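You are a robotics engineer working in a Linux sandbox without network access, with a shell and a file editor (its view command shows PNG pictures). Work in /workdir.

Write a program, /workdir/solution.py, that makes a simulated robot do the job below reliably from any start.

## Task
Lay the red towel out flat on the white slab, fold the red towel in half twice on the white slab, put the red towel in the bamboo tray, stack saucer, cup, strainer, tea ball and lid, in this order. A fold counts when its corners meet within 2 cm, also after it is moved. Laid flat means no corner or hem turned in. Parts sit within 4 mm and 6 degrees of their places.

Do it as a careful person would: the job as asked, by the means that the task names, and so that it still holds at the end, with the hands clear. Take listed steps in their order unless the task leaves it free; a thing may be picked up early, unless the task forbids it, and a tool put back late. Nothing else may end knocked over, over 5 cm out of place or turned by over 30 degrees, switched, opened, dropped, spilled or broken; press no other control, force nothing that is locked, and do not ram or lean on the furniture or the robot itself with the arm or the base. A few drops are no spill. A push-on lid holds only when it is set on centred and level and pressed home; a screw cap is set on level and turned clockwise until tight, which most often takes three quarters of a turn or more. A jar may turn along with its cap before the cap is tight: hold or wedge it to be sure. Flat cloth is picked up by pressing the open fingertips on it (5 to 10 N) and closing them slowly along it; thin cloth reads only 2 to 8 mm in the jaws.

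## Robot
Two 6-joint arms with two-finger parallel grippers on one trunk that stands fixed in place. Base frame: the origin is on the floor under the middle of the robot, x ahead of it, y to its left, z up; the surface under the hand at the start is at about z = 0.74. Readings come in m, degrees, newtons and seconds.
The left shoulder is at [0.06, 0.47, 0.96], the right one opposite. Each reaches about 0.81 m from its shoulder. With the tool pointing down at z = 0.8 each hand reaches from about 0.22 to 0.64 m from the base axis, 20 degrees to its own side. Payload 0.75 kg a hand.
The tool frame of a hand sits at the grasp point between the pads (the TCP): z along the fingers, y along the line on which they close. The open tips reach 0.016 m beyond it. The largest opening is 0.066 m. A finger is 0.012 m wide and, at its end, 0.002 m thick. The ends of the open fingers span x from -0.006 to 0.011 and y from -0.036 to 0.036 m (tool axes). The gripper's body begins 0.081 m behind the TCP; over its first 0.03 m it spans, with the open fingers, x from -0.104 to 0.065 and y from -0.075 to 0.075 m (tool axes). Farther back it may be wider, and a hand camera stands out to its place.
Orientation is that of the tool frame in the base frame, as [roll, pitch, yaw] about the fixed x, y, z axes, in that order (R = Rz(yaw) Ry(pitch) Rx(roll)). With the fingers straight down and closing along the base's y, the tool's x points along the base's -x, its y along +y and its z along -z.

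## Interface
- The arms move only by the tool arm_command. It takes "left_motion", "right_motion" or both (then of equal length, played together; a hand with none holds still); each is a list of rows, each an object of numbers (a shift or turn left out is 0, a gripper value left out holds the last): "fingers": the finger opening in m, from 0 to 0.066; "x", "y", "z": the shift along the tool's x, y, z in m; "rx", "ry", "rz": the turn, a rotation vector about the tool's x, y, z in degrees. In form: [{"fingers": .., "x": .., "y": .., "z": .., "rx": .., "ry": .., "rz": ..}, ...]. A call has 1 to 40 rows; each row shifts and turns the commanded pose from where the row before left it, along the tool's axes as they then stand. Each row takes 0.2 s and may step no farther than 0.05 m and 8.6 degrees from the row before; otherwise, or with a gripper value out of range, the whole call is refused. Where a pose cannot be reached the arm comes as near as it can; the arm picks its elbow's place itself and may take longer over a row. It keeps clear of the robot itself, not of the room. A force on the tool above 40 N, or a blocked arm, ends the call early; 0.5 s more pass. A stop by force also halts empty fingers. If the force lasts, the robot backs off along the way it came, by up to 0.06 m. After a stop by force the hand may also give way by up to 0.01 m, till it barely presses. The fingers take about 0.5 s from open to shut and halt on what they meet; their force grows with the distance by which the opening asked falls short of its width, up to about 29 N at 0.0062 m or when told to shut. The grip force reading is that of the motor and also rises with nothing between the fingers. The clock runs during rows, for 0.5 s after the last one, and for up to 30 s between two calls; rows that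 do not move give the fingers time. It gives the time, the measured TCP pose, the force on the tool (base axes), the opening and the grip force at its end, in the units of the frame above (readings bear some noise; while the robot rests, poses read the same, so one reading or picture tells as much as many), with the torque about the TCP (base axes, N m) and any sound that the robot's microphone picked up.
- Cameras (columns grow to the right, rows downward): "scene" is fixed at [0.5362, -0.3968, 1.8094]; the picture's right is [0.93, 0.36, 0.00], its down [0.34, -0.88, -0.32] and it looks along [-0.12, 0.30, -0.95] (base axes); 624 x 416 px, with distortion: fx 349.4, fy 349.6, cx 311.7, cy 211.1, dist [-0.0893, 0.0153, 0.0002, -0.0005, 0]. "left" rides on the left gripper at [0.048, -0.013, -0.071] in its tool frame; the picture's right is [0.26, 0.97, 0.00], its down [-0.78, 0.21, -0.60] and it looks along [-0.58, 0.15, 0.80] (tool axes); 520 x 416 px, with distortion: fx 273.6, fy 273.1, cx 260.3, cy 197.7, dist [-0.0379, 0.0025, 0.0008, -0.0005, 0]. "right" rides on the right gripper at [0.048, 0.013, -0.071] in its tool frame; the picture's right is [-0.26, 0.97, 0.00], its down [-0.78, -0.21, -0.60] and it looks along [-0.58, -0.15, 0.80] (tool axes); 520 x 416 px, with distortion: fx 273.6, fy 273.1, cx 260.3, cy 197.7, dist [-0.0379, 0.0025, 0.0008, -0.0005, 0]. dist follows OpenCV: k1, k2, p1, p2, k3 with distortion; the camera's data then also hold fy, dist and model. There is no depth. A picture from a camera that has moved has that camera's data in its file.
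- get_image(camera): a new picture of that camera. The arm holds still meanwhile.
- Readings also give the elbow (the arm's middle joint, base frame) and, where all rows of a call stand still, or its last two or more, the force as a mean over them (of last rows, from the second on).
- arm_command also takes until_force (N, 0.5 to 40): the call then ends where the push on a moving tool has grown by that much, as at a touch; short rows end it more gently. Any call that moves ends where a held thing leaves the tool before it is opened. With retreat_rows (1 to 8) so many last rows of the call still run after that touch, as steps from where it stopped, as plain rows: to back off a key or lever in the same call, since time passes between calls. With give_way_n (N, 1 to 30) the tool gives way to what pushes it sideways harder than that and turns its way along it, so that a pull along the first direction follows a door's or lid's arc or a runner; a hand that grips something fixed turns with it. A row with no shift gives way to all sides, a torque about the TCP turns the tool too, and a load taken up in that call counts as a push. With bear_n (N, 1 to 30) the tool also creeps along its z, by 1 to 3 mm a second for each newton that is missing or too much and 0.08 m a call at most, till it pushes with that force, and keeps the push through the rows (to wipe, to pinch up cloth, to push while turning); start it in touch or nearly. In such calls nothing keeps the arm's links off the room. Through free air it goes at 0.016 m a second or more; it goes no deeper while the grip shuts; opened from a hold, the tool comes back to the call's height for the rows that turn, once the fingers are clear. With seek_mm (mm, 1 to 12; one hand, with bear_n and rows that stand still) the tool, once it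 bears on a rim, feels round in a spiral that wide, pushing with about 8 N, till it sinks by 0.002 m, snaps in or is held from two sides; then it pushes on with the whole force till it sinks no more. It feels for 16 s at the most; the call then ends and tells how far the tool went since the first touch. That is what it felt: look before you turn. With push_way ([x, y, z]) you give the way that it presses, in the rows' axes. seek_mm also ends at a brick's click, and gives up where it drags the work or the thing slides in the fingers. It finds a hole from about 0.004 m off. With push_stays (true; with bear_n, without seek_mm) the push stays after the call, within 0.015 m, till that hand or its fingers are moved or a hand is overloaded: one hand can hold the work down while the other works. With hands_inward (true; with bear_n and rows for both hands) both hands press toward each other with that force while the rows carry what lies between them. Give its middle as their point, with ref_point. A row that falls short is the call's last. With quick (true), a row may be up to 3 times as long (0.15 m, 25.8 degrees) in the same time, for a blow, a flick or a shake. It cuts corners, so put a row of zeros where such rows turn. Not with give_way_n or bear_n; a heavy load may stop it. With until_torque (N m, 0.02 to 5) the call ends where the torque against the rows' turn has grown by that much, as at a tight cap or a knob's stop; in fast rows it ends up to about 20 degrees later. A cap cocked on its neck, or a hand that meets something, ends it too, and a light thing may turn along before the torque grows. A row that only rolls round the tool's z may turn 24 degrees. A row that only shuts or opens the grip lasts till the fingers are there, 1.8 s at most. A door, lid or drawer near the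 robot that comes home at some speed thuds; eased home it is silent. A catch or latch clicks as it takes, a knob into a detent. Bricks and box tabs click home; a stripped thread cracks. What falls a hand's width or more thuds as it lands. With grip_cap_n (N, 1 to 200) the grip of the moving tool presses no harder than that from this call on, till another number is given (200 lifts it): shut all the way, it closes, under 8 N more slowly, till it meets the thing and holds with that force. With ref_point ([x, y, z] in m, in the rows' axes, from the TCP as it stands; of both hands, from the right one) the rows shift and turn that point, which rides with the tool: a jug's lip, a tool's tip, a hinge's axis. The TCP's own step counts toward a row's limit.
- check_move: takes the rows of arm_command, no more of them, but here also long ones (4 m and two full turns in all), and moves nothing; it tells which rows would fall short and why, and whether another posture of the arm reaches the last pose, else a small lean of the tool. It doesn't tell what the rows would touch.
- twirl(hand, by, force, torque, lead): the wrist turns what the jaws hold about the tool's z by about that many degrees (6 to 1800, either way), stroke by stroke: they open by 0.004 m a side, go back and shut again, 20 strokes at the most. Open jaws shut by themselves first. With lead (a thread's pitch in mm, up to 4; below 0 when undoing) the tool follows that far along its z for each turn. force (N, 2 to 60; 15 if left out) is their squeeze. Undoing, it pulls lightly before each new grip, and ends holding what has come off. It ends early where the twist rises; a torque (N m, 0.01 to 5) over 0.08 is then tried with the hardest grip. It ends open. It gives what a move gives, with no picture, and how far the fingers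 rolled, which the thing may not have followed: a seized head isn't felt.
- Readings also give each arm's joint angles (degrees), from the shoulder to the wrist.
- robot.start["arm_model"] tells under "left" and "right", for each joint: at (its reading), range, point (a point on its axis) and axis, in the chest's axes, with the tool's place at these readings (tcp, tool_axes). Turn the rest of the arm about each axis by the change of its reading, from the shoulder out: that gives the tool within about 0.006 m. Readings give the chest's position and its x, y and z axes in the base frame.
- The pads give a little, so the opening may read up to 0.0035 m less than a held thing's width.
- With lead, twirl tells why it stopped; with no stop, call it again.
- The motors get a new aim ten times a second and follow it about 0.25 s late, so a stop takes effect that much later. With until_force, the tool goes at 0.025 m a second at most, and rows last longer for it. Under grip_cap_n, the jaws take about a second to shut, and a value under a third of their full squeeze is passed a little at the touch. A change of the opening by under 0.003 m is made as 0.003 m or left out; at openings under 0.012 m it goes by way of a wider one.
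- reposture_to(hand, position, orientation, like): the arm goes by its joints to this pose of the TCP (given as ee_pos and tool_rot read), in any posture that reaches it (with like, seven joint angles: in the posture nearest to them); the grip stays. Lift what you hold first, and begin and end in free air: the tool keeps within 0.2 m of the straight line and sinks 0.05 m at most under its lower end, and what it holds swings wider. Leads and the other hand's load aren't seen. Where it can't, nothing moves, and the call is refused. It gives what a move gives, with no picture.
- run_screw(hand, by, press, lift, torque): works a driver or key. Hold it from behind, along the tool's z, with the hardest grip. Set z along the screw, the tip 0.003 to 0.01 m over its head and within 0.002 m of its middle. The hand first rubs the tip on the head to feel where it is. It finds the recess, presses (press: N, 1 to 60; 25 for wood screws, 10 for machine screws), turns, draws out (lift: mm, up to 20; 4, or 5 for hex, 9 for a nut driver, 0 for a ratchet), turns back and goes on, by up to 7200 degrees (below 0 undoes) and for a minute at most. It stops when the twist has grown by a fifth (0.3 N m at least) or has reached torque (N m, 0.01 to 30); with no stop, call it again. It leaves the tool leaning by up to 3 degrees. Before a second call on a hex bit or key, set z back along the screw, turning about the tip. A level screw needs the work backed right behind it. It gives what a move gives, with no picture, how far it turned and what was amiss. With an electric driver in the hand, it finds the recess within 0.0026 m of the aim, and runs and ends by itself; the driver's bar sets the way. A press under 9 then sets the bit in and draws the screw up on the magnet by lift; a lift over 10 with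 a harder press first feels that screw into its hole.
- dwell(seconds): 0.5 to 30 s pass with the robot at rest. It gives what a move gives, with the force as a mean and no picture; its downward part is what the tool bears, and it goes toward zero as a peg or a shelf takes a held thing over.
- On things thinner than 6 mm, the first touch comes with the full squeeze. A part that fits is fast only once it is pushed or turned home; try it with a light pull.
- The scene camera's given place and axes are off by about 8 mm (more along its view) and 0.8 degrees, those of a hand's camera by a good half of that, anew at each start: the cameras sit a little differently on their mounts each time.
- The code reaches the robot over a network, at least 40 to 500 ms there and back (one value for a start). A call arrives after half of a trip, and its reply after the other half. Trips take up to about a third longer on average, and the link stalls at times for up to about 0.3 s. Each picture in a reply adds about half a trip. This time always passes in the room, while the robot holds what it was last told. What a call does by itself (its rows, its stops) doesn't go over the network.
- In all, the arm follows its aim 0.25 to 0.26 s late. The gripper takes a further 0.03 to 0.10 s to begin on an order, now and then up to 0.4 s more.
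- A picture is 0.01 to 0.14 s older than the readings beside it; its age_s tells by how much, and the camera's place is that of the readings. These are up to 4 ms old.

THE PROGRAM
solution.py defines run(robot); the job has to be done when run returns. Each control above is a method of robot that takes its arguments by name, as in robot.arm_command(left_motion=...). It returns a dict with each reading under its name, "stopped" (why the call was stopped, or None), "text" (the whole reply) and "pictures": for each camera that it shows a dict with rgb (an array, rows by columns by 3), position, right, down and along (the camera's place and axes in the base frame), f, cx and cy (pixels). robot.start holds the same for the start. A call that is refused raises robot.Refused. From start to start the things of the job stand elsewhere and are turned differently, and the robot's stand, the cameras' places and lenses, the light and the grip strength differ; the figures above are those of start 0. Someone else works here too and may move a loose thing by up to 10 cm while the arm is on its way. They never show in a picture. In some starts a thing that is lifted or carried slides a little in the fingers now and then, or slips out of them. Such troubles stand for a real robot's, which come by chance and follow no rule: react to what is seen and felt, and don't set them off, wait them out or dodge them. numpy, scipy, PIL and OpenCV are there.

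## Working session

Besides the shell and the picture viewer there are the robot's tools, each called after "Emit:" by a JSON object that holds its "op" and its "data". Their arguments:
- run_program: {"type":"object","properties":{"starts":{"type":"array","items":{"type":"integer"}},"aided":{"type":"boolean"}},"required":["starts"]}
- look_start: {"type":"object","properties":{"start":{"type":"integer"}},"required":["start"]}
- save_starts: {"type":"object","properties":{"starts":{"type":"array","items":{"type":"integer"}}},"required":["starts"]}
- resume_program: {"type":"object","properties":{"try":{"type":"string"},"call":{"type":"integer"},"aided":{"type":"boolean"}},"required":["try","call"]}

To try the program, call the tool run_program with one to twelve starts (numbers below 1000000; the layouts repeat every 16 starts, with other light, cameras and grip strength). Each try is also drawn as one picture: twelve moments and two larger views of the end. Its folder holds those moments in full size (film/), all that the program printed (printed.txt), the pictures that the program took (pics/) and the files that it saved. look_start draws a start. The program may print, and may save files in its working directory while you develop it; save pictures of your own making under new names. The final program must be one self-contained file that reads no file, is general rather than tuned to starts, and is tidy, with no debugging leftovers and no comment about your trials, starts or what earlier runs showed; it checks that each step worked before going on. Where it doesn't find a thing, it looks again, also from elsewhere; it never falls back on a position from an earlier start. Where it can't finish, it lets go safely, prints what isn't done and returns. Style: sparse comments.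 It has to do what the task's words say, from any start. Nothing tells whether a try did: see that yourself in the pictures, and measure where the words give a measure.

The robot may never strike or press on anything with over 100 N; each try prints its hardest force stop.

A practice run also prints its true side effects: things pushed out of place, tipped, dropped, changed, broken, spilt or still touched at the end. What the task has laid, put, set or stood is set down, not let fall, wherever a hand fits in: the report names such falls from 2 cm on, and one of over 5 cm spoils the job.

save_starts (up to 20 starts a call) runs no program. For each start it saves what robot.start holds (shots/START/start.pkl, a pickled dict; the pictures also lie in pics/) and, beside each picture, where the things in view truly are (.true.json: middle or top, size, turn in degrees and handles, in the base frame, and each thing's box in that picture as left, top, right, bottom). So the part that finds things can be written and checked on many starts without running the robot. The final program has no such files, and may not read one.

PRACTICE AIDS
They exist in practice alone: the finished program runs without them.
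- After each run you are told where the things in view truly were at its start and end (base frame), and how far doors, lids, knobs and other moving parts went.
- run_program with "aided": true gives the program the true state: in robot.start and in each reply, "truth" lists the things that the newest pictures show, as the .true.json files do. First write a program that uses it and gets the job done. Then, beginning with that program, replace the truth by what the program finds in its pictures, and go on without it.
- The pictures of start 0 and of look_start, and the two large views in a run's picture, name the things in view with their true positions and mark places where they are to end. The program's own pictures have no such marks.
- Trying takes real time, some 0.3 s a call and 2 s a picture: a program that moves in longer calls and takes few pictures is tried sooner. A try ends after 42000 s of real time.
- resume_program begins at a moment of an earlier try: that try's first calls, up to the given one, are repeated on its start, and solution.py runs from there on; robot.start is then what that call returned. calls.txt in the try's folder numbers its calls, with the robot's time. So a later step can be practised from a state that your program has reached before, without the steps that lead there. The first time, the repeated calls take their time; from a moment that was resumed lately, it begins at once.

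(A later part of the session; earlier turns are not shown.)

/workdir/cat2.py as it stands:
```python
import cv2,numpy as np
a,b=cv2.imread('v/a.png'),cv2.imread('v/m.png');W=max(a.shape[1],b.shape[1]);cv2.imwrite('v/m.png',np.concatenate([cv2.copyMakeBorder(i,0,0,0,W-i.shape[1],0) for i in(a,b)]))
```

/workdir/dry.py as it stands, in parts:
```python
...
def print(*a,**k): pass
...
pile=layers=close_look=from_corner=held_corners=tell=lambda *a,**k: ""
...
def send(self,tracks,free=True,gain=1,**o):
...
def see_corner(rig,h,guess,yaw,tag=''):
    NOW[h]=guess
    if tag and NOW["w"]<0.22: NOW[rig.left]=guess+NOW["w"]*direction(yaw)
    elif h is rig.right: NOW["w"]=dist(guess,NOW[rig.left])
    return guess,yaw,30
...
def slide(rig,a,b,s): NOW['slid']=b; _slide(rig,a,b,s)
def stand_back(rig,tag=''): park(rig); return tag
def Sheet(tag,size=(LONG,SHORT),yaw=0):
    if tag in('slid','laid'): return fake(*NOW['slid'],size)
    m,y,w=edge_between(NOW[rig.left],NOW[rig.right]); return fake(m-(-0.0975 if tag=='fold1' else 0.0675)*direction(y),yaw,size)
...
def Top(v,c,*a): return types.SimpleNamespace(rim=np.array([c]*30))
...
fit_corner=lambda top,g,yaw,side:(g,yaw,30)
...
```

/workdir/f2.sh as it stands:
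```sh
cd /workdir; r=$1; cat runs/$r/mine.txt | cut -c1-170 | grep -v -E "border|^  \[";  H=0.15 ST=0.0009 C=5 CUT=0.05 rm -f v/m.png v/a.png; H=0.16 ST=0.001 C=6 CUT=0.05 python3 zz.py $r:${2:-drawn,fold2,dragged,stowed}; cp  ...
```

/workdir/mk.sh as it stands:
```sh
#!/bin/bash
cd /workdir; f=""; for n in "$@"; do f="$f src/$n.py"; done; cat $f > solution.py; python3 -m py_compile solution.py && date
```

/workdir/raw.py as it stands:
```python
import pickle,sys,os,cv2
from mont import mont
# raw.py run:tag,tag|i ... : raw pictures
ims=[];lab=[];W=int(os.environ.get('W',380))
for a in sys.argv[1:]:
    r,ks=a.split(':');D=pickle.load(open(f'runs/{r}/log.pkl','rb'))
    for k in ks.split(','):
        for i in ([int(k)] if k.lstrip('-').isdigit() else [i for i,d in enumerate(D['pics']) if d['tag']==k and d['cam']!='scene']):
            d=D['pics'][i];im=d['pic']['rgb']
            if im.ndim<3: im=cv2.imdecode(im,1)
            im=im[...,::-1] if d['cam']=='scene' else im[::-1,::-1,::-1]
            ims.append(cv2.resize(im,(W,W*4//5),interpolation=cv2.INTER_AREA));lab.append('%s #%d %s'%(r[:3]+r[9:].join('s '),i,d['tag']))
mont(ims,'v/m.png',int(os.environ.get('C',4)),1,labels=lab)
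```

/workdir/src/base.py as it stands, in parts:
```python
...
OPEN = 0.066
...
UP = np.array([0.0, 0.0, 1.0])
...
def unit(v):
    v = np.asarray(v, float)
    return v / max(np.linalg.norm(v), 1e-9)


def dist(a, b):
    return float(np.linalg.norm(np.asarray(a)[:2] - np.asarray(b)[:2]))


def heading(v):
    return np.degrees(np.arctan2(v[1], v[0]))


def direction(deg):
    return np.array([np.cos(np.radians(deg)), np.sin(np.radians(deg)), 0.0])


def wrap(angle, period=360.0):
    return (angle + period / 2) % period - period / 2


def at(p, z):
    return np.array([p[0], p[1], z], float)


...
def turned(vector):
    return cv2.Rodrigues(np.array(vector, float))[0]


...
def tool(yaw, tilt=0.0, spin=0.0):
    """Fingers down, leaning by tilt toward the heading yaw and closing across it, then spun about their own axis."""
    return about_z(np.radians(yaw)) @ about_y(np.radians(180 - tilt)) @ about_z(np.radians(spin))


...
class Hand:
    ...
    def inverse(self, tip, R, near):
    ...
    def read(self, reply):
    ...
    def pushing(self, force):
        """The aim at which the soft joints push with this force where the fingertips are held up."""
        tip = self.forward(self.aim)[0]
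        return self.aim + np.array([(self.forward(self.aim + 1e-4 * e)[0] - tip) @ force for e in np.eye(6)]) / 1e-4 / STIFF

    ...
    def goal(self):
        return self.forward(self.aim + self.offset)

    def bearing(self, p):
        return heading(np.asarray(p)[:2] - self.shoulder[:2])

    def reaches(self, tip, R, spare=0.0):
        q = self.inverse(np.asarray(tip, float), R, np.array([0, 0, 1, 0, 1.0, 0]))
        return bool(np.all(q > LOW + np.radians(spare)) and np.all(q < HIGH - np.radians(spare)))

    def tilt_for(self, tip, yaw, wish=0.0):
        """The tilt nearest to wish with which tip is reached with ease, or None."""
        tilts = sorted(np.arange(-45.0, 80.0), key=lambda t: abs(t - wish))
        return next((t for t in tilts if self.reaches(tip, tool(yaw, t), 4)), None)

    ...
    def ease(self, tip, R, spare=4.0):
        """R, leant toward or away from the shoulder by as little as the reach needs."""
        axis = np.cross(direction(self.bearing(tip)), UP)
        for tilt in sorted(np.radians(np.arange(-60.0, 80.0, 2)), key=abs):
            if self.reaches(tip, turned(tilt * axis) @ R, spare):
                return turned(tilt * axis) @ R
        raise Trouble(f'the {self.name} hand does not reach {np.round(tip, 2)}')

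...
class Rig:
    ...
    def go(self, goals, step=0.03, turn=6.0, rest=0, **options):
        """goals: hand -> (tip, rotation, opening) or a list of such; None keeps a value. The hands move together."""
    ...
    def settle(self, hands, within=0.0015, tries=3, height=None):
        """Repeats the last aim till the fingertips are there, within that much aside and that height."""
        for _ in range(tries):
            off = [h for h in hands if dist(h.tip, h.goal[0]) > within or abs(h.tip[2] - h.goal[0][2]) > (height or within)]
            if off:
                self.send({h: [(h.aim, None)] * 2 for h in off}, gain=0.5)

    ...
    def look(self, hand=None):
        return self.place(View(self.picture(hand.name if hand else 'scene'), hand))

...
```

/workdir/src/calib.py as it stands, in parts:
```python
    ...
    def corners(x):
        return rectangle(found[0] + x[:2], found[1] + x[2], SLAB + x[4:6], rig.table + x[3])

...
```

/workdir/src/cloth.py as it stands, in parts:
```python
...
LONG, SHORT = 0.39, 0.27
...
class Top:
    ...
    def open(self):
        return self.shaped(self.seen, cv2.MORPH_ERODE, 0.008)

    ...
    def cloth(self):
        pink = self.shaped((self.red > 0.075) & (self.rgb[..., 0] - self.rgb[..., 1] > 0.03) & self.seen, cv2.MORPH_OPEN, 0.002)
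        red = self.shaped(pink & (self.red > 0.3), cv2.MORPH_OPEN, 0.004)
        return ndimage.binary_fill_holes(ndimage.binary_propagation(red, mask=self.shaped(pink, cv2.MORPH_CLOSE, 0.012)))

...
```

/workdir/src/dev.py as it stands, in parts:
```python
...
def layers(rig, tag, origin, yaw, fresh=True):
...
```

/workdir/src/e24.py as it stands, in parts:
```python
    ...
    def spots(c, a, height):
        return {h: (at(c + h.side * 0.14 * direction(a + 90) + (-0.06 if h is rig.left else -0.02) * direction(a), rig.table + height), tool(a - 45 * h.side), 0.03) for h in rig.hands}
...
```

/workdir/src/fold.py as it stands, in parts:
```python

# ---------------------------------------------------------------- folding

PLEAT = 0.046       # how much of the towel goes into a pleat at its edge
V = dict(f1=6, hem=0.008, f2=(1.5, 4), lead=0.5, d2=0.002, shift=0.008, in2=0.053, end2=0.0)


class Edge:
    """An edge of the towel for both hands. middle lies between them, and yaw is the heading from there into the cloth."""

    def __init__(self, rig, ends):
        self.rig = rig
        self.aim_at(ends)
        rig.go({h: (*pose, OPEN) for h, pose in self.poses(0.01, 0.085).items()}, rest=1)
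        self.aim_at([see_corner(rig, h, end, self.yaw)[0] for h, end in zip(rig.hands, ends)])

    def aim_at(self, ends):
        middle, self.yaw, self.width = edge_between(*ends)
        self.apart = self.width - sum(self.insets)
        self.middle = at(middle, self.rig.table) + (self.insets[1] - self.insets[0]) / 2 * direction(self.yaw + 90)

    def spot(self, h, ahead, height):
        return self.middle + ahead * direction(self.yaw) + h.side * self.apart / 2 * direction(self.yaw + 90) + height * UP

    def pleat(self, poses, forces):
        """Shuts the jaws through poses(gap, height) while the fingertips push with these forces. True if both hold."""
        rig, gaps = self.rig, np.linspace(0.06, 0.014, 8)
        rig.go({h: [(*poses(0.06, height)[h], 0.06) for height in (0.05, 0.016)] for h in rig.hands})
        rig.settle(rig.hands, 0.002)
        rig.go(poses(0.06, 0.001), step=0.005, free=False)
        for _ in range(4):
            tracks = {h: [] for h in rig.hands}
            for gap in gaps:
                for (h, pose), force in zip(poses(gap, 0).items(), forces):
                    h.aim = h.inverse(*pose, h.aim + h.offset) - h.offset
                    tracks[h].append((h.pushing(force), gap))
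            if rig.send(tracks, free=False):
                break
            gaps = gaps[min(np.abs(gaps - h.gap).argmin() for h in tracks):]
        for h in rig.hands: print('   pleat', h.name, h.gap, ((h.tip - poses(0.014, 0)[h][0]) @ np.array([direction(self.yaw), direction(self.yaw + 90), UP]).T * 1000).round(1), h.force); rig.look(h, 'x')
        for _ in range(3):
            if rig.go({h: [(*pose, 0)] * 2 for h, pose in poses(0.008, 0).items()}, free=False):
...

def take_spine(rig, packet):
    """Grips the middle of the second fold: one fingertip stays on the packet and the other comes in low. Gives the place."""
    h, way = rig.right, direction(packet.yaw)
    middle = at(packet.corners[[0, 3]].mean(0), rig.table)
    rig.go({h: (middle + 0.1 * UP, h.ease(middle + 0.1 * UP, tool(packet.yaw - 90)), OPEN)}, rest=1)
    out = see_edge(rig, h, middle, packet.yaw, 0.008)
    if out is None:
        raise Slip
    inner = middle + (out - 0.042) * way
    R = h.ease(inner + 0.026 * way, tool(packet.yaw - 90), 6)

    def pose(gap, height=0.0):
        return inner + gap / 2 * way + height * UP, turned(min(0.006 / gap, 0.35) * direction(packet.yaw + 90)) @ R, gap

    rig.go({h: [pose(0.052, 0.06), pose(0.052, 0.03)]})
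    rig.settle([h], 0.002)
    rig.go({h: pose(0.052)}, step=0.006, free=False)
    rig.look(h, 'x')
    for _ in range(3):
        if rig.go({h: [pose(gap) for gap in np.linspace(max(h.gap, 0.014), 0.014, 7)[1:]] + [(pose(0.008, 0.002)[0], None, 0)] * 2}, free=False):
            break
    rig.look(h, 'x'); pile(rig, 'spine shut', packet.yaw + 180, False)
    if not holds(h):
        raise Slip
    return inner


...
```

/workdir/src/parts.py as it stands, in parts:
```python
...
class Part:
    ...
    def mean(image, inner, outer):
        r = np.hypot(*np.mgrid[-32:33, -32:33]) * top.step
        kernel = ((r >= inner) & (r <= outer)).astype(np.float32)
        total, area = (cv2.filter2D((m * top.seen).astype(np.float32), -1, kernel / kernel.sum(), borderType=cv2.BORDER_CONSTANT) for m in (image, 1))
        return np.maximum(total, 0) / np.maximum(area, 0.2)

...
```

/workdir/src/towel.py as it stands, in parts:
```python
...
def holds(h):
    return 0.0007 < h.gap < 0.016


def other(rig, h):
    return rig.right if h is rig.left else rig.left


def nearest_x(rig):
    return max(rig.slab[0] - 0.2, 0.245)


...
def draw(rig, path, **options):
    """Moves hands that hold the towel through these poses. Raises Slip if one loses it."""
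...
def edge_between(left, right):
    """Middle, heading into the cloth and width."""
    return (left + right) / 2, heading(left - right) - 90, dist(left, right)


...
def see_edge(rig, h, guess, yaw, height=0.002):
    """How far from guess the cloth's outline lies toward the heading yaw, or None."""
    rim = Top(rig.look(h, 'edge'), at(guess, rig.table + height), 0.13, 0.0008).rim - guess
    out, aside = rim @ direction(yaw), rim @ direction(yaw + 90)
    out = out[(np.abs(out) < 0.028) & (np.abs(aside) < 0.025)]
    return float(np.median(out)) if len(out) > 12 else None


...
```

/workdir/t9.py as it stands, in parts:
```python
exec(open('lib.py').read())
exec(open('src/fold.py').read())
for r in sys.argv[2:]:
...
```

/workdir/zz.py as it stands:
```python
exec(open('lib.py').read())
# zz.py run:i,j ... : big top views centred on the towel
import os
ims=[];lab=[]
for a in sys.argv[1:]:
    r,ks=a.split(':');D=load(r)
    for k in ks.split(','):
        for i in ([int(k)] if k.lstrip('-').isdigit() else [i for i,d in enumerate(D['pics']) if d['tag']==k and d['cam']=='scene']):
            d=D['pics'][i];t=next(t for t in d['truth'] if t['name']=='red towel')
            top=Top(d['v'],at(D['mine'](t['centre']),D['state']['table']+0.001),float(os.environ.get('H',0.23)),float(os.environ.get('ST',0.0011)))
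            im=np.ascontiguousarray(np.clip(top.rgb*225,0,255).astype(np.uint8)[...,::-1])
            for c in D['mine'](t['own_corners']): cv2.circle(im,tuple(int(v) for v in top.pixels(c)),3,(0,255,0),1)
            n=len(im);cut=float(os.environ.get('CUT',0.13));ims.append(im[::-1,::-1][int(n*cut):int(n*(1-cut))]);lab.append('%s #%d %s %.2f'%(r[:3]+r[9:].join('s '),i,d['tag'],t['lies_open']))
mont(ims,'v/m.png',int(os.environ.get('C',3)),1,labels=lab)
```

View /workdir/v/m.png

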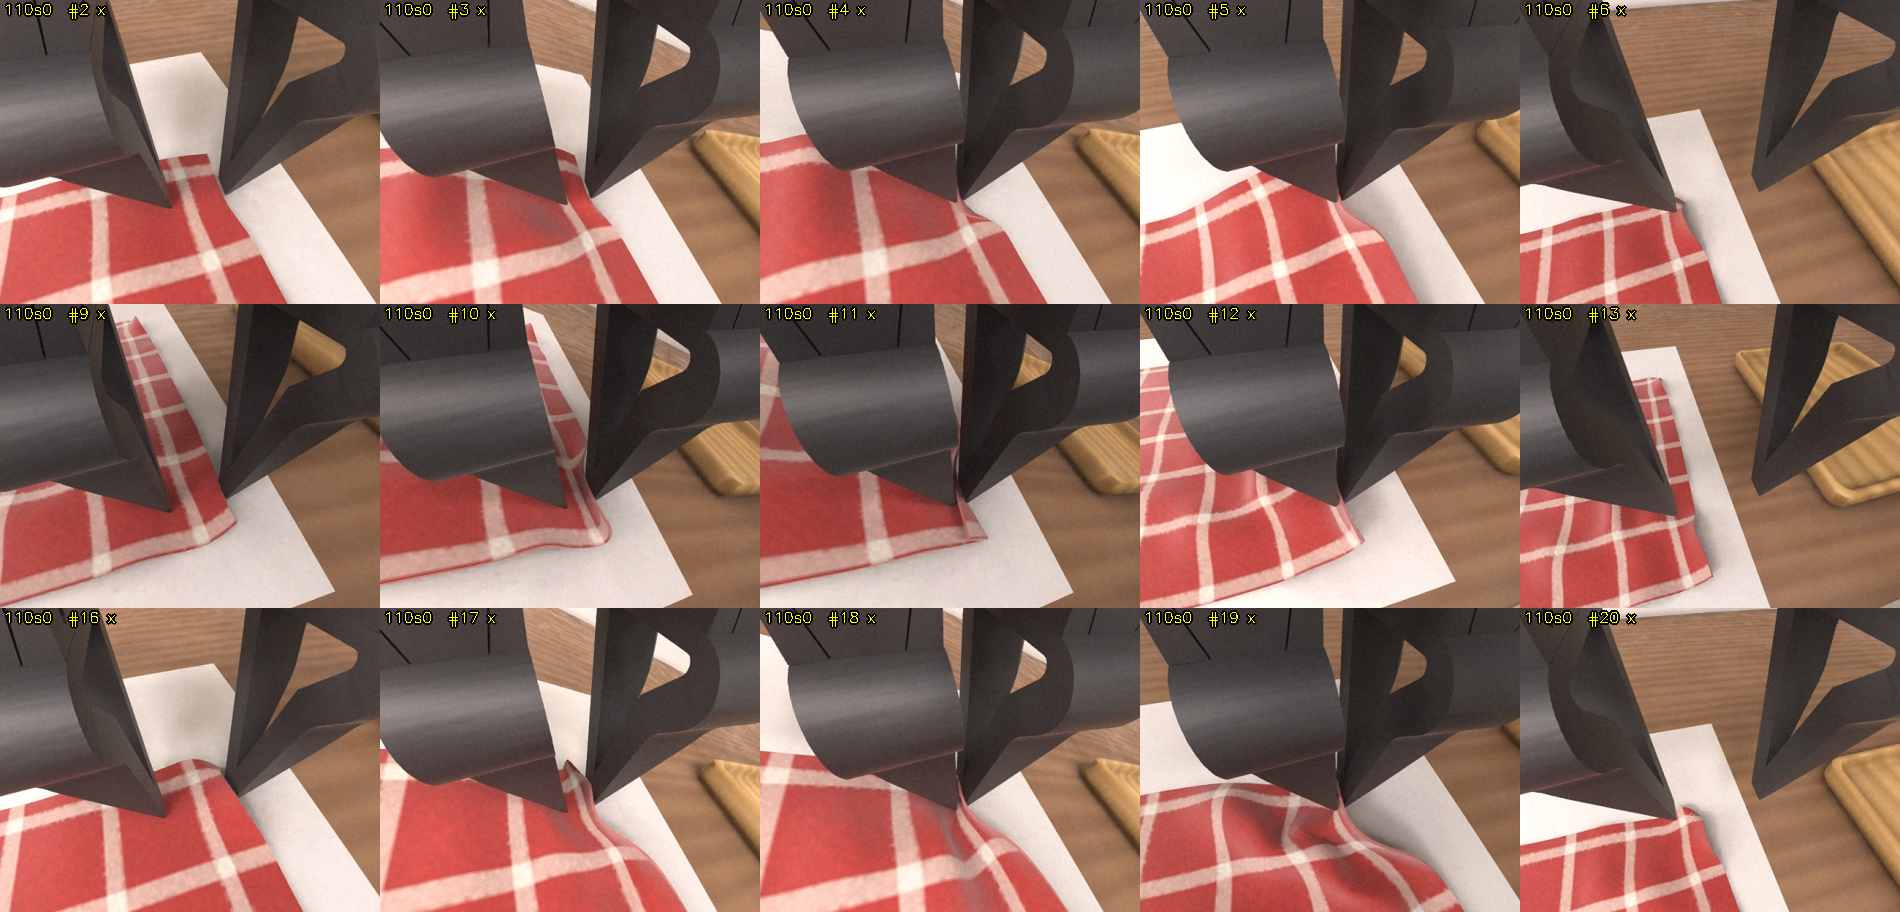

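```bash
cd /workdir && cp src/fold.py old/fold_v8.py; python3 - <<'E'
s=open('src/fold.py').read()
tail=s[s.index('def take_spine'):]
head='''

# ---------------------------------------------------------------- folding

V = dict(f1=(3, 4), in1=0.033, end1=0.02, f2=(2, 4), lead=0.0, d2=0.002, shift=0.004, in2=0.046, end2=0.04, stop=9)


class Edge:
    """An edge of the towel, pleated by both hands near its ends.

    middle lies between the hands, and yaw is the heading from there into the cloth. Both cameras look to the left along it."""

    def __init__(self, rig, ends, insets):
        self.rig, self.insets, self.skew = rig, insets, 0.0
        self.aim_at(ends)
        rig.go({h: (*pose, OPEN) for h, pose in self.poses(0.01, 0.08).items()}, rest=1)
        self.aim_at([see_corner(rig, h, end, self.yaw)[0] for h, end in zip(rig.hands, ends)])

    def aim_at(self, ends):
        middle, self.yaw, self.width = edge_between(*ends)
        self.apart = self.width - sum(self.insets)
        self.middle = at(middle, self.rig.table) + (self.insets[1] - self.insets[0]) / 2 * direction(self.yaw + 90)
        self.tilts = {}
        for h, wish in zip(self.rig.hands, (-22 * (self.apart < 0.19), 6)):
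            tilts = [h.tilt_for(self.spot(h, ahead, 0), self.yaw + 90, wish) for ahead in (0.01, 0.04)]
            self.tilts[h] = max([wish] + [min(t, 20) for t in tilts if t is not None])
        if self.apart < 0.19:
            self.tilts[self.rig.right] = self.tilts[self.rig.left] + 30

    def spot(self, h, ahead, height):
        height += h.side * np.interp(height, (0.12, 0.3), (0, self.skew))
        return self.middle + ahead * direction(self.yaw) + h.side * self.apart / 2 * direction(self.yaw + 90) + height * UP

    def poses(self, ahead, height, roll=0.0):
        """The jaws stand across the edge, rolled forward by roll or as the reach needs."""
        for roll in np.radians(np.arange(roll, 50 if height > 0.02 else roll + 1)):
            poses = {h: (self.spot(h, ahead, height), turned(roll * direction(self.yaw - 90)) @ tool(self.yaw + 90, tilt)) for h, tilt in self.tilts.items()}
            if all(h.reaches(p, R, 3) or abs(wrap(h.bearing(p) - self.yaw)) > 60 for h, (p, R) in poses.items()):
                break
        return {h: (p, h.ease(p, R, 1)) for h, (p, R) in poses.items()}

    def take(self, depth, thickness, forces):
        """The inner fingertips hold the cloth down while the outer ones push its edge in along the table."""
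        def poses(gap, height=0.0):
            return self.poses(depth - gap / 2, height, np.degrees(thickness / gap))

        rig, gaps = self.rig, np.linspace(depth + 0.01, 0.013, 7)
        rig.go({h: [(*poses(gaps[0], height)[h], gaps[0]) for height in (0.05, 0.016)] for h in rig.hands})
        rig.settle(rig.hands, 0.002)
        rig.go(poses(gaps[0], 0.001), step=0.005, free=False)
        for _ in range(4):
            tracks = {h: [] for h in rig.hands}
            for gap in gaps:
                for (h, pose), force in zip(poses(gap).items(), forces):
                    h.aim = h.inverse(*pose, h.aim + h.offset) - h.offset
                    tracks[h].append((h.pushing(force * (V['lead'] * direction(self.yaw) - UP)), gap))
            if rig.send(tracks, free=False):
                break
            gaps = gaps[min(np.abs(gaps - h.gap).argmin() for h in tracks):]
        for h in rig.hands: print('   pleat', h.name, self.tilts[h], h.gap, ((h.tip - poses(0.013)[h][0]) @ np.array([direction(self.yaw), direction(self.yaw + 90), UP]).T * 1000).round(1), h.force); rig.look(h, 'x')
        for _ in range(3):
            if rig.go({h: [(*pose, 0)] * 2 for h, pose in poses(0.01).items()}, free=False):
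                break
        layers(rig, 'taken', self.middle, self.yaw)
        left, right = ((h.tip - self.middle) @ direction(self.yaw + 90 * h.side) - self.apart / 2 for h in rig.hands)
        self.insets, self.apart = (self.insets[0] - left, self.insets[1] - right), self.apart + left + right
        self.middle = self.middle + (left - right) / 2 * direction(self.yaw + 90)
        return all(holds(h) for h in rig.hands)

    def lead(self, path, step):
        """Along a path of (way ahead of middle, height)."""
        draw(self.rig, [self.poses(*point) for point in path], step=step, rest=1)

    def swing(self, middle, yaw, height, step):
        """Takes the hands to this middle and heading."""
        start, first, path = at((self.rig.left.goal[0] + self.rig.right.goal[0]) / 2, middle[2]), self.yaw, []
        for share in np.linspace(0, 1, 9)[1:]:
            self.middle, self.yaw = start + share * (middle - start), first + min(1.3 * share, 1) * (yaw - first)
            path.append(self.poses(0, height))
        draw(self.rig, path, step=step, rest=2, free=False)

    def land(self, tail, yaw):
        """Lays the hanging end down at about this place, and the cloth away from there. True if it lies square."""
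        rig = self.rig
        self.swing(tail - 0.07 * direction(yaw), yaw, 0.4, 0.02)
        self.middle = tail
        layers(rig, 'hang', tail, yaw)
        self.lead([(-0.07, 0.36), (-0.04, 0.335), (0, 0.315), (0.05, 0.29), (0.115, 0.25), (0.16, 0.19)], 0.016)
        top = Top(rig.look(None, 'land'), tail + 0.002 * UP, 0.26, 0.001)
        layers(rig, 'land', tail, yaw, False)
        seen = [fit_corner(top, tail + h.side * SHORT / 2 * direction(yaw + 90), yaw, h.side) for h in rig.hands]
        middle, heads, width = edge_between(seen[0][0], seen[1][0])
        print('   landed', middle - tail, 'yaw %.1f width %.3f' % (heads, width), [(int(s[1]), round(s[2])) for s in seen])
        if abs(width - SHORT) < 0.015 and abs(heads - yaw) < 4.5:
            self.middle, self.yaw = middle, heads
            return True
        self.skew += 0.0009 * np.clip(heads - yaw, -15, 15)
        self.lead([(0.12, 0.3), (0.05, 0.4)], 0.025)
        return False

    def bring_back(self, shift):
        """Moves the edge back over the end that has landed, shifted to the right, each hand looking at its corner."""
        rig = self.rig
        ends = [self.middle + h.side * self.width / 2 * direction(self.yaw + 90) for h in rig.hands]
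        for leg in [(0.155, 0.14), (0.11, 0.095), (0.07, 0.06)], [(0.045, 0.035)], [(V['end1'], 0.016)]:
            middle, self.yaw, _ = edge_between(*ends)
            self.middle = middle + ((self.insets[1] - self.insets[0]) / 2 - shift) * direction(self.yaw + 90)
            self.lead(leg, 0.014)
            seen = [see_corner(rig, h, end, self.yaw, 'over') for h, end in zip(rig.hands, ends)]
            ends = [point if legs > 15 and dist(point, end) < 0.016 else end for end, (point, _, legs) in zip(ends, seen)]
            layers(rig, 'over %.0f' % self.yaw, self.middle, self.yaw, False)

    def bring_over(self, legs):
        """Moves the edge over to the opposite one, looking after each leg where that lies. True if it showed."""
        rig, seen = self.rig, False
        corner = self.middle + (self.apart / 2 + self.insets[1]) * direction(self.yaw - 90)
        for leg in legs:
            self.lead(leg, 0.012)
            point, _, clear = see_corner(rig, rig.right, corner, self.yaw + 90, 'over')
            if clear > 15:
                corner, out = point, see_edge(rig, rig.left, point + (self.width - 0.035) * direction(self.yaw + 90), self.yaw)
                self.yaw -= np.degrees((out or 0) / (self.width - 0.035))
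                self.middle = at(corner, rig.table) + (self.insets[1] + self.apart / 2) * direction(self.yaw + 90)
                seen |= out is not None
            layers(rig, 'over %.0f %s' % (self.yaw, seen), self.middle, self.yaw, False)
        return seen

    def move_jaws(self, start, path, rest=0):
        """Along a path of (way ahead of start, height, gap)."""
        self.rig.go({h: [(*self.poses(start + ahead, height)[h], gap) for ahead, height, gap in path] for h in self.rig.hands}, step=0.008, rest=rest)
        layers(self.rig, 'jaws', self.middle, self.yaw); [self.rig.look(h, 'x') for h in self.rig.hands]


def draw_aside(rig, sheet):
    """Draws the flat towel to where both hands reach its left edge."""
    shift = np.minimum([0.28, 0.11, 0] - at(sheet.corners[1], 0), 0)
    if np.linalg.norm(shift) < 0.01:
        return sheet
    centre = sheet.corners.mean(0)
    slide(rig, (centre, sheet.yaw), (centre + shift, sheet.yaw), {rig.right: 0.15 * unit(shift - [0, 0.03, 0])[:2]})
    return Sheet(stand_back(rig, 'slid'))


def first_fold(rig, sheet):
    """Hangs the towel up by a short edge, lays its other end down, and brings the held edge back onto that."""
    edge = Edge(rig, draw_aside(rig, sheet).corners[:2], (0.022, 0.022))
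    if abs(edge.width - SHORT) > 0.03 or not edge.take(V['in1'], 0.001, V['f1']):
        raise Slip
    edge.lead([(0.036, 0.025), (0.05, 0.09), (0.065, 0.2), (0.075, 0.4)], 0.02)
    corner = at([max(rig.slab[0] - 0.18, 0.32), min(0.05, rig.border - 0.13)], rig.table)
    if not any(edge.land(corner + SHORT / 2 * direction(-78), 12.0) for _ in range(4)):
        raise Slip
    edge.bring_back(V['shift'])
    edge.move_jaws(V['end1'], [(0, 0.01, None)])
    edge.move_jaws(V['end1'], [(-0.005, 0.01, 0.012), (-0.015, 0.01, 0.032)], 2)
    edge.move_jaws(V['end1'], [(-0.028, 0.018, 0.04), (-0.028, 0.06, 0.04)])
    sheet = Sheet(stand_back(rig, 'fold1'), (SHORT, LONG / 2), edge.yaw)
    layers(rig, 'RESULT fold1', edge.middle, edge.yaw, False)
    if abs(sheet.share - 1.03) > 0.1 or np.abs(sheet.lack).max() > 0.025 or V['stop'] == 1:
        raise Slip
    return sheet


def second_fold(rig, sheet):
    """Draws the towel near by its left side and turns that over onto the other."""
    edge = Edge(rig, sheet.corners[:2], (0.018, 0.026))
    if abs(edge.width - LONG / 2) > 0.025 or not edge.take(V['in2'], V['d2'], V['f2']):
        raise Slip
    edge.lead([(V['in2'], 0.025, 4)], 0.012)
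    tail, yaw = at([0.47, np.clip(rig.border - 0.21, -0.06, 0.015)], rig.table), -30.0
    edge.swing(tail - 0.225 * direction(yaw), yaw, 0.036, 0.012)
    edge.middle = tail + 0.015 * direction(yaw - 90)
    if not edge.bring_over([[(-0.2, 0.066), (-0.15, 0.09)], [(-0.1, 0.083)], [(-0.062, 0.055)], [(-0.047, 0.03)]]):
        raise Slip
    edge.move_jaws(-V['end2'], [(-0.003, 0.02, None), (0, 0.014, None)])
    edge.move_jaws(-V['end2'], [(-0.005, 0.015, 0.014), (-0.018, 0.018, 0.04)], 6)
    edge.move_jaws(-V['end2'], [(0.02, 0.018, 0.04), (0.045, 0.018, 0.04)])
    edge.move_jaws(-V['end2'], [(0.045, 0.06, 0.04)])
    sheet = Sheet(stand_back(rig, 'fold2'), (LONG / 2, SHORT / 2), edge.yaw + 180)
    pile(rig, 'RESULT fold2', edge.yaw, False)
    if abs(sheet.share - 1) > 0.2 or np.abs(sheet.lack).max() > 0.035 or V['stop'] == 2:
        raise Slip
    return sheet


'''
open('src/fold.py','w').write(head+tail)
E
python3 dry.py | grep -v lay_out
```

```text
== 0.448 -0.02 0.24
  first_fold:1309                            apart 46 joint 3.6 stand 37 low 73 tilt 49
  land:1245/swing:1240                       apart 58 joint 0.1 stand 307 low 411 tilt 47
  second_fold:1326/__init__:1176             apart 64 joint 18.6 stand 50 low 91 tilt 46
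  second_fold:1327/take:1208                 apart 65 joint 12.9 stand 31 low 27 tilt 46
  second_fold:1327/take:1210                 apart 68 joint 11.3 stand 21 low 12 tilt 46
  second_fold:1327/take:1217                 apart 75 joint 9.4 stand 13 low -2 tilt 45
  second_fold:1327/take:1222                 apart 72 joint 12.9 stand 19 low 8 tilt 47
  second_fold:1329                           apart 66 joint 9.0 stand 26 low 17 tilt 47
  second_fold:1331/swing:1240                apart 68 joint 2.2 stand -17 low 39 tilt 50
  second_fold:1333/bring_over:1278           apart 34 joint 0.4 stand -17 low 38 tilt 52
  second_fold:1335/move_jaws:1290            apart 78 joint 2.1 stand 89 low 22 tilt 48
  second_fold:1336/move_jaws:1290            apart 78 joint 2.9 stand 78 low 23 tilt 48
  second_fold:1337/move_jaws:1290            apart 78 joint 2.4 stand 84 low 26 tilt 48
  second_fold:1338/move_jaws:1290            apart 34 joint 0.7 stand 130 low 34 tilt 48
== 0.448 0.03 0.145
  first_fold:1307/take:1217                  apart 82 joint 0.1 stand 22 low 44 tilt 15
  first_fold:1309                            apart 52 joint 1.4 stand 27 low 70 tilt 50
  land:1245/swing:1240                       apart 79 joint 1.0 stand 301 low 410 tilt 47
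  second_fold:1326/__init__:1176             apart 63 joint 18.5 stand 48 low 88 tilt 48
  second_fold:1327/take:1208                 apart 64 joint 12.7 stand 25 low 23 tilt 48
  second_fold:1327/take:1210                 apart 67 joint 11.1 stand 15 low 8 tilt 48
  second_fold:1327/take:1217                 apart 74 joint 9.1 stand 8 low -5 tilt 47
  second_fold:1327/take:1222                 apart 70 joint 12.6 stand 13 low 5 tilt 49
  second_fold:1329                           apart 65 joint 8.8 stand 20 low 14 tilt 49
  second_fold:1331/swing:1240                apart 67 joint 3.1 stand -17 low 36 tilt 48
  second_fold:1333/bring_over:1278           apart 13 joint 0.7 stand -17 low 51 tilt 50
  second_fold:1335/move_jaws:1290            apart 20 joint 0.7 stand 89 low 22 tilt 48
  second_fold:1336/move_jaws:1290            apart 73 joint 2.3 stand 78 low 23 tilt 48
  second_fold:1337/move_jaws:1290            apart 75 joint 1.2 stand 84 low 26 tilt 48
  second_fold:1338/move_jaws:1290            apart 22 joint 0.1 stand 130 low 38 tilt 45
== 0.448 0.08 0.2
  first_fold:1309                            apart 46 joint 3.6 stand 37 low 73 tilt 49
  land:1245/swing:1240                       apart 58 joint 0.1 stand 307 low 411 tilt 47
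  second_fold:1326/__init__:1176             apart 64 joint 18.6 stand 50 low 91 tilt 46
  second_fold:1327/take:1208                 apart 65 joint 12.9 stand 31 low 27 tilt 46
  second_fold:1327/take:1210                 apart 68 joint 11.3 stand 21 low 12 tilt 46
  second_fold:1327/take:1217                 apart 75 joint 9.4 stand 13 low -2 tilt 45
  second_fold:1327/take:1222                 apart 72 joint 12.9 stand 19 low 8 tilt 47
  second_fold:1329                           apart 66 joint 9.0 stand 26 low 17 tilt 47
  second_fold:1331/swing:1240                apart 68 joint 1.8 stand -17 low 39 tilt 50
  second_fold:1333/bring_over:1278           apart 34 joint 0.9 stand -17 low 34 tilt 54
  second_fold:1335/move_jaws:1290            apart 78 joint 2.2 stand 88 low 22 tilt 49
  second_fold:1336/move_jaws:1290            apart 78 joint 2.3 stand 78 low 23 tilt 48
  second_fold:1337/move_jaws:1290            apart 78 joint 1.8 stand 84 low 26 tilt 48
  second_fold:1338/move_jaws:1290            apart 38 joint 0.5 stand 130 low 34 tilt 49
== 0.498 -0.07 0.23
  first_fold:1309                            apart 38 joint 4.3 stand 42 low 70 tilt 49
  land:1245/swing:1240                       apart 49 joint 1.3 stand 304 low 411 tilt 47
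  <genexpr>:1311/land:1248                   apart 51 joint 1.8 stand 197 low 202 tilt 46
  first_fold:1313/bring_back:1268            apart 41 joint 1.6 stand 90 low 73 tilt 50
  second_fold:1326/__init__:1176             apart 61 joint 16.2 stand 47 low 84 tilt 50
  second_fold:1327/take:1208                 apart 62 joint 10.5 stand 19 low 20 tilt 50
  second_fold:1327/take:1210                 apart 65 joint 8.9 stand 9 low 5 tilt 50
  second_fold:1327/take:1217                 apart 72 joint 6.8 stand 2 low -8 tilt 49
  second_fold:1327/take:1222                 apart 68 joint 10.6 stand 8 low 1 tilt 51
  second_fold:1329                           apart 63 joint 6.0 stand 14 low 10 tilt 51
  second_fold:1331/swing:1240                apart 65 joint 1.5 stand -17 low 32 tilt 50
  second_fold:1333/bring_over:1278           apart 8 joint 0.2 stand -17 low 48 tilt 50
  second_fold:1335/move_jaws:1290            apart 9 joint 1.9 stand 90 low 18 tilt 50
  second_fold:1336/move_jaws:1290            apart 77 joint 1.7 stand 77 low 19 tilt 50
  second_fold:1337/move_jaws:1290            apart 79 joint 1.7 stand 83 low 22 tilt 50
  second_fold:1338/move_jaws:1290            apart 15 joint 1.2 stand 130 low 35 tilt 46
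== 0.498 0.03 0.24
  first_fold:1309                            apart 43 joint 4.2 stand 42 low 72 tilt 49
  land:1245/swing:1240                       apart 55 joint 0.2 stand 306 low 410 tilt 47
  second_fold:1326/__init__:1176             apart 64 joint 18.6 stand 50 low 91 tilt 46
  second_fold:1327/take:1208                 apart 65 joint 12.9 stand 31 low 27 tilt 46
  second_fold:1327/take:1210                 apart 68 joint 11.3 stand 21 low 12 tilt 46
  second_fold:1327/take:1217                 apart 75 joint 9.4 stand 13 low -2 tilt 45
  second_fold:1327/take:1222                 apart 72 joint 12.9 stand 19 low 8 tilt 47
  second_fold:1329                           apart 66 joint 9.0 stand 26 low 17 tilt 47
  second_fold:1331/swing:1240                apart 68 joint 1.8 stand -17 low 39 tilt 50
  second_fold:1333/bring_over:1278           apart 34 joint 0.9 stand -17 low 34 tilt 54
  second_fold:1335/move_jaws:1290            apart 78 joint 2.2 stand 88 low 22 tilt 49
  second_fold:1336/move_jaws:1290            apart 78 joint 2.3 stand 78 low 23 tilt 48
  second_fold:1337/move_jaws:1290            apart 78 joint 1.8 stand 84 low 26 tilt 48
  second_fold:1338/move_jaws:1290            apart 38 joint 0.5 stand 130 low 34 tilt 49
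```

```bash
cd /workdir && python3 - <<'E'
s=open('src/fold.py').read()
s=s.replace("""        for h, wish in zip(self.rig.hands, (-22 * (self.apart < 0.19), 6)):
            tilts = [h.tilt_for(self.spot(h, ahead, 0), self.yaw + 90, wish) for ahead in (0.01, 0.04)]
            self.tilts[h] = max([wish] + [min(t, 20) for t in tilts if t is not None])
        if self.apart < 0.19:
            self.tilts[self.rig.right] = self.tilts[self.rig.left] + 30
""","""        narrow = self.apart < 0.19
        for h, wish in zip(self.rig.hands, (-16 if narrow else 0, 6)):
            tilts = [h.tilt_for(self.spot(h, ahead, 0), self.yaw + 90, wish) for ahead in (0.01, 0.035)]
            self.tilts[h] = min(max(wish, *(90 if t is None else t for t in tilts)), 0 if narrow else 20)
        if narrow:
            self.tilts[self.rig.right] = self.tilts[self.rig.left] + 28
""")
s=s.replace("""    corner = at([max(rig.slab[0] - 0.18, 0.32), min(0.05, rig.border - 0.13)], rig.table)
    if not any(edge.land(corner + SHORT / 2 * direction(-78), 12.0) for _ in range(4)):""","""    corner = at([max(rig.slab[0] - 0.19, 0.29), min(0.07, rig.border - 0.1)], rig.table)
    if not any(edge.land(corner + SHORT / 2 * direction(-76), 14.0) for _ in range(4)):""")
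s=s.replace("""    edge.lead([(V['in2'], 0.025, 4)], 0.012)
    tail, yaw = at([0.47, np.clip(rig.border - 0.21, -0.06, 0.015)], rig.table), -30.0
    edge.swing(tail - 0.225 * direction(yaw), yaw, 0.036, 0.012)
    edge.middle = tail + 0.015 * direction(yaw - 90)
""","""    edge.lead([(V['in2'], 0.018)], 0.012)
    tail, yaw = at([nearest_x(rig) + 0.255, -0.01], rig.table), -8.0
    edge.swing(tail - 0.225 * direction(yaw), yaw, 0.022, 0.012)
    edge.middle = tail + 0.015 * direction(yaw - 90)
    layers(rig, 'drawn', tail, yaw)
""")
open('src/fold.py','w').write(s)
E
python3 dry.py | grep -v lay_out
```

```text
== 0.448 -0.02 0.24
<module>
    stow(rig,second_fold(rig,first_fold(rig,s)))
                             ~~~~~~~~~~^^^^^^^
  File "<string>", line 1312, in first_fold
  File "<string>", line 1312, in <genexpr>
  File "<string>", line 1246, in land
  File "<string>", line 1240, in swing
  File "<string>", line 1201, in poses
  File "<string>", line 180, in ease
Trouble: the left hand does not reach [0.23 0.03 1.14]

  first_fold:1310                            apart 57 joint 1.0 stand 19 low 62 tilt 50
== 0.448 0.03 0.145
<module>
    stow(rig,second_fold(rig,first_fold(rig,s)))
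                             ~~~~~~~~~~^^^^^^^
  File "<string>", line 1312, in first_fold
  File "<string>", line 1312, in <genexpr>
  File "<string>", line 1246, in land
  File "<string>", line 1240, in swing
  File "<string>", line 1201, in poses
  File "<string>", line 180, in ease
Trouble: the left hand does not reach [0.23 0.03 1.14]

  first_fold:1308/take:1218                  apart 94 joint 0.2 stand 14 low 36 tilt 21
  first_fold:1310                            apart 61 joint 1.7 stand 19 low 62 tilt 51
== 0.448 0.08 0.2
<module>
    stow(rig,second_fold(rig,first_fold(rig,s)))
                             ~~~~~~~~~~^^^^^^^
  File "<string>", line 1312, in first_fold
  File "<string>", line 1312, in <genexpr>
  File "<string>", line 1246, in land
  File "<string>", line 1240, in swing
  File "<string>", line 1201, in poses
  File "<string>", line 180, in ease
Trouble: the left hand does not reach [0.23 0.03 1.14]

  first_fold:1310                            apart 57 joint 1.0 stand 19 low 62 tilt 50
== 0.498 -0.07 0.23
<module>
    stow(rig,second_fold(rig,first_fold(rig,s)))
                             ~~~~~~~~~~^^^^^^^
  File "<string>", line 1312, in first_fold
  File "<string>", line 1312, in <genexpr>
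  File "<string>", line 1246, in land
  File "<string>", line 1240, in swing
  File "<string>", line 1201, in poses
  File "<string>", line 180, in ease
Trouble: the left hand does not reach [0.25 0.02 1.14]

  first_fold:1310                            apart 51 joint 3.9 stand 25 low 62 tilt 50
== 0.498 0.03 0.24
<module>
    stow(rig,second_fold(rig,first_fold(rig,s)))
                             ~~~~~~~~~~^^^^^^^
  File "<string>", line 1312, in first_fold
  File "<string>", line 1312, in <genexpr>
  File "<string>", line 1246, in land
  File "<string>", line 1240, in swing
  File "<string>", line 1201, in poses
  File "<string>", line 180, in ease
Trouble: the left hand does not reach [0.25 0.03 1.14]

  first_fold:1310                            apart 53 joint 3.2 stand 24 low 62 tilt 50
```

```bash
cd /workdir && python3 - <<'E'
s=open('src/fold.py').read()
s=s.replace("""        for roll in np.radians(np.arange(roll, 50 if height > 0.02 else roll + 1)):
            poses = {h: (self.spot(h, ahead, height), turned(roll * direction(self.yaw - 90)) @ tool(self.yaw + 90, tilt)) for h, tilt in self.tilts.items()}
""","""        spots = {h: self.spot(h, ahead, height) for h in self.rig.hands}
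        for roll in np.radians(np.arange(roll, 50 if height > 0.025 else roll + 1)):
            poses = {h: (p, turned(roll * direction(self.yaw - 90)) @ tool(min(self.yaw + 90, h.bearing(p) + 165), self.tilts[h])) for h, p in spots.items()}
""")
open('src/fold.py','w').write(s)
E
python3 dry.py | grep -v lay_out
```

```text
== 0.448 -0.02 0.24
  first_fold:1311                            apart 57 joint 1.0 stand 19 low 62 tilt 50
  land:1247/swing:1242                       apart 97 joint 0.9 stand 300 low 409 tilt 47
== 0.448 0.03 0.145
  first_fold:1309/take:1219                  apart 94 joint 0.2 stand 14 low 36 tilt 21
  first_fold:1311                            apart 61 joint 1.7 stand 19 low 62 tilt 51
  land:1247/swing:1242                       apart 98 joint 1.7 stand 294 low 407 tilt 49
== 0.448 0.08 0.2
  first_fold:1311                            apart 57 joint 1.0 stand 19 low 62 tilt 50
  land:1247/swing:1242                       apart 97 joint 0.9 stand 300 low 409 tilt 47
== 0.498 -0.07 0.23
  first_fold:1311                            apart 51 joint 3.9 stand 25 low 62 tilt 50
  land:1247/swing:1242                       apart 86 joint 0.6 stand 304 low 408 tilt 48
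== 0.498 0.03 0.24
  first_fold:1311                            apart 53 joint 3.2 stand 24 low 62 tilt 50
  land:1247/swing:1242                       apart 89 joint 0.0 stand 297 low 408 tilt 48
```

```bash
cd /workdir && echo "dict()" > variant.txt && ./mk.sh base cam calib cloth dev towel flat tray fold e46
```

```text
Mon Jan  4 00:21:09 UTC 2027
```

Emit:
{"op": "resume_program", "data": {"try": "110_start0", "call": 98, "aided": true}}

```text
start 0: the program ran to its end; ended at 267 s after 60 calls; force stops 0; side effects: towel tray was pushed out of place; picture: runs/111_start0/film.png
truly, at the start (base frame, m): red towel middle [0.526, 0.111, 0.76], its own corners [[0.582, 0.207, 0.742], [0.473, 0.121, 0.741], [0.503, -0.007, 0.741], [0.597, 0.148, 0.744]], 25% lying open; white slab top [0.448, -0.02, 0.74], turned -90.0 degrees; towel tray top [0.464, -0.36, 0.746], turned -104.0 degrees; green saucer middle [0.318, 0.258, 0.757], turned -25.0 degrees; green tea cup middle [0.421, 0.372, 0.783], turned -90.0 degrees; tea strainer middle [0.634, 0.316, 0.761], turned 72.0 degrees; pressed tea ball middle [0.535, 0.277, 0.762], turned -91.0 degrees; green cup lid middle [0.309, 0.372, 0.766], turned 86.0 degrees; tea board middle [0.423, 0.325, 0.747], turned -90.0 degrees
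truly, at the end (base frame, m): red towel middle [0.324, -0.035, 0.743], its own corners [[0.226, 0.085, 0.746], [0.212, 0.079, 0.727], [0.273, -0.182, 0.741], [0.264, -0.173, 0.76]], 50% lying open; white slab top [0.448, -0.02, 0.74], turned -90.0 degrees; towel tray top [0.425, -0.448, 0.746], turned -90.0 degrees; green saucer middle [0.318, 0.258, 0.757], turned -25.0 degrees; green tea cup middle [0.421, 0.372, 0.783], turned -90.0 degrees; tea strainer middle [0.634, 0.316, 0.761], turned 72.0 degrees; pressed tea ball middle [0.535, 0.277, 0.762], turned -91.0 degrees; green cup lid middle [0.309, 0.372, 0.766], turned 86.0 degrees; bamboo tray middle [0.425, -0.448, 0.751], turned -90.0 degrees; tea board middle [0.423, 0.325, 0.747], turned -90.0 degrees
RESULT fold1 t=267 pairs 24 23 cross 261 268 all 271 [[1, 127, 6], [-14, 124, -13], [-1, -144, 1], [-8, -133, 20]]
RESULT slip ['line 1459, in first_fold']
```

```bash
cd /workdir && W=280 bash f2.sh 111_start0 land,fold1,drawn,fold2,dragged,stowed x,hover
```

```text
VARIANT dict()
   sheet 0.999 yaw -2 [ 99. 104.  99. 110.] [8. 8. 7. 1.] [3. 6. 8. 5.]
   sheet 1.019 yaw -3 [ 98. 102. 103. 108.] [ 2. -0.  6.  5.] [ 5.  5. 11.  4.]
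    corner left [552. 123.] yaw -93 legs 39
    corner right [280. 121.] yaw -87 legs 18
   pleat left 9.0 0.0117 [-1.2  1.8  1.3] [10.5 -7.6  4.8]
   pleat right 20 0.0122 [-2.1 -1.5  4.2] [ 4.9 17.6  0.8]
taken t=206 pairs 360 357 cross 261 266 all 456 [[27, 135, 2], [386, 115, 1], [382, -151, 2], [27, -124, 33]] hands [29, 116, 2] [26, -107, 12] 0.0022 0.0016
hang t=218 pairs 357 393 cross 264 262 all 465 [[-72, 128, 396], [-79, 130, 39], [-52, -130, 28], [-69, -135, 421]] hands [-74, 110, 399] [-70, -115, 405] 0.0022 0.0016
land t=224 pairs 305 298 cross 256 267 all 411 [[163, 127, 192], [-75, 139, 2], [-54, -127, 1], [161, -128, 207]]
   landed [-0.0669  0.0192  0.    ] yaw 12.4 width 0.240 [(-12, 6), (18, 28)]
hang t=230 pairs 358 394 cross 260 260 all 463 [[-69, 127, 398], [-65, 131, 40], [-57, -128, 27], [-71, -132, 421]] hands [-72, 111, 400] [-71, -114, 404] 0.0022 0.0016
land t=236 pairs 298 298 cross 256 268 all 409 [[161, 125, 191], [-70, 140, 4], [-54, -128, 1], [160, -130, 208]]
   landed [-0.0164  0.004   0.    ] yaw 30.2 width 0.305 [(-12, 15), (28, 26)]
hang t=242 pairs 357 393 cross 260 241 all 452 [[-67, 128, 408], [-44, 148, 52], [-55, -90, 15], [-68, -132, 406]] hands [-68, 112, 410] [-68, -113, 389] 0.0022 0.0016
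land t=248 pairs 299 300 cross 263 262 all 424 [[159, 130, 190], [-65, 160, -5], [-59, -102, 1], [163, -133, 200]]
   landed [-0.0685  0.0231  0.    ] yaw 9.8 width 0.262 [(-6, 6), (26, 28)]
    over left [230.  91.] yaw -6 legs 30
    over right [ 264. -146.] yaw 18 legs 13
over 10 t=252 pairs 110 99 cross 254 263 all 279 [[73, 123, 61], [-12, 120, -9], [12, -142, 1], [73, -130, 78]]
    over left [229.  89.] yaw -6 legs 24
    over right [ 271. -164.] yaw 16 legs 12
over 10 t=254 pairs 74 64 cross 257 263 all 271 [[45, 126, 38], [-11, 122, -11], [12, -140, 1], [47, -130, 53]]
    over left [226.  67.] yaw -4 legs 12
    over right [ 270. -183.] yaw 8 legs 28
over 10 t=256 pairs 44 37 cross 258 267 all 270 [[19, 127, 17], [-11, 123, -15], [7, -142, 1], [22, -131, 33]]
jaws t=257 pairs 40 39 cross 256 267 all 271 [[20, 128, 11], [-11, 123, -14], [4, -143, 1], [22, -128, 32]] hands [20, 112, 9] [21, -109, 13] 0.0022 0.0016
jaws t=259 pairs 24 22 cross 261 268 all 271 [[1, 127, 6], [-14, 124, -13], [-1, -144, 1], [-9, -133, 19]] hands [5, 111, 9] [3, -114, 6] 0.0319 0.0318
jaws t=262 pairs 24 23 cross 261 268 all 271 [[1, 127, 6], [-14, 124, -13], [-1, -144, 1], [-8, -133, 20]] hands [-8, 114, 60] [-10, -112, 60] 0.04 0.0398
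   sheet 1.022 yaw 9 [103. 114. 115. 118.] [ 28. -11.  21.  -3.] [ 5. 27.  7.  4.]
RESULT fold1 t=267 pairs 24 23 cross 261 268 all 271 [[1, 127, 6], [-14, 124, -13], [-1, -144, 1], [-8, -133, 20]]
RESULT slip ['line 1459, in first_fold']
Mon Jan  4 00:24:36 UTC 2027
```

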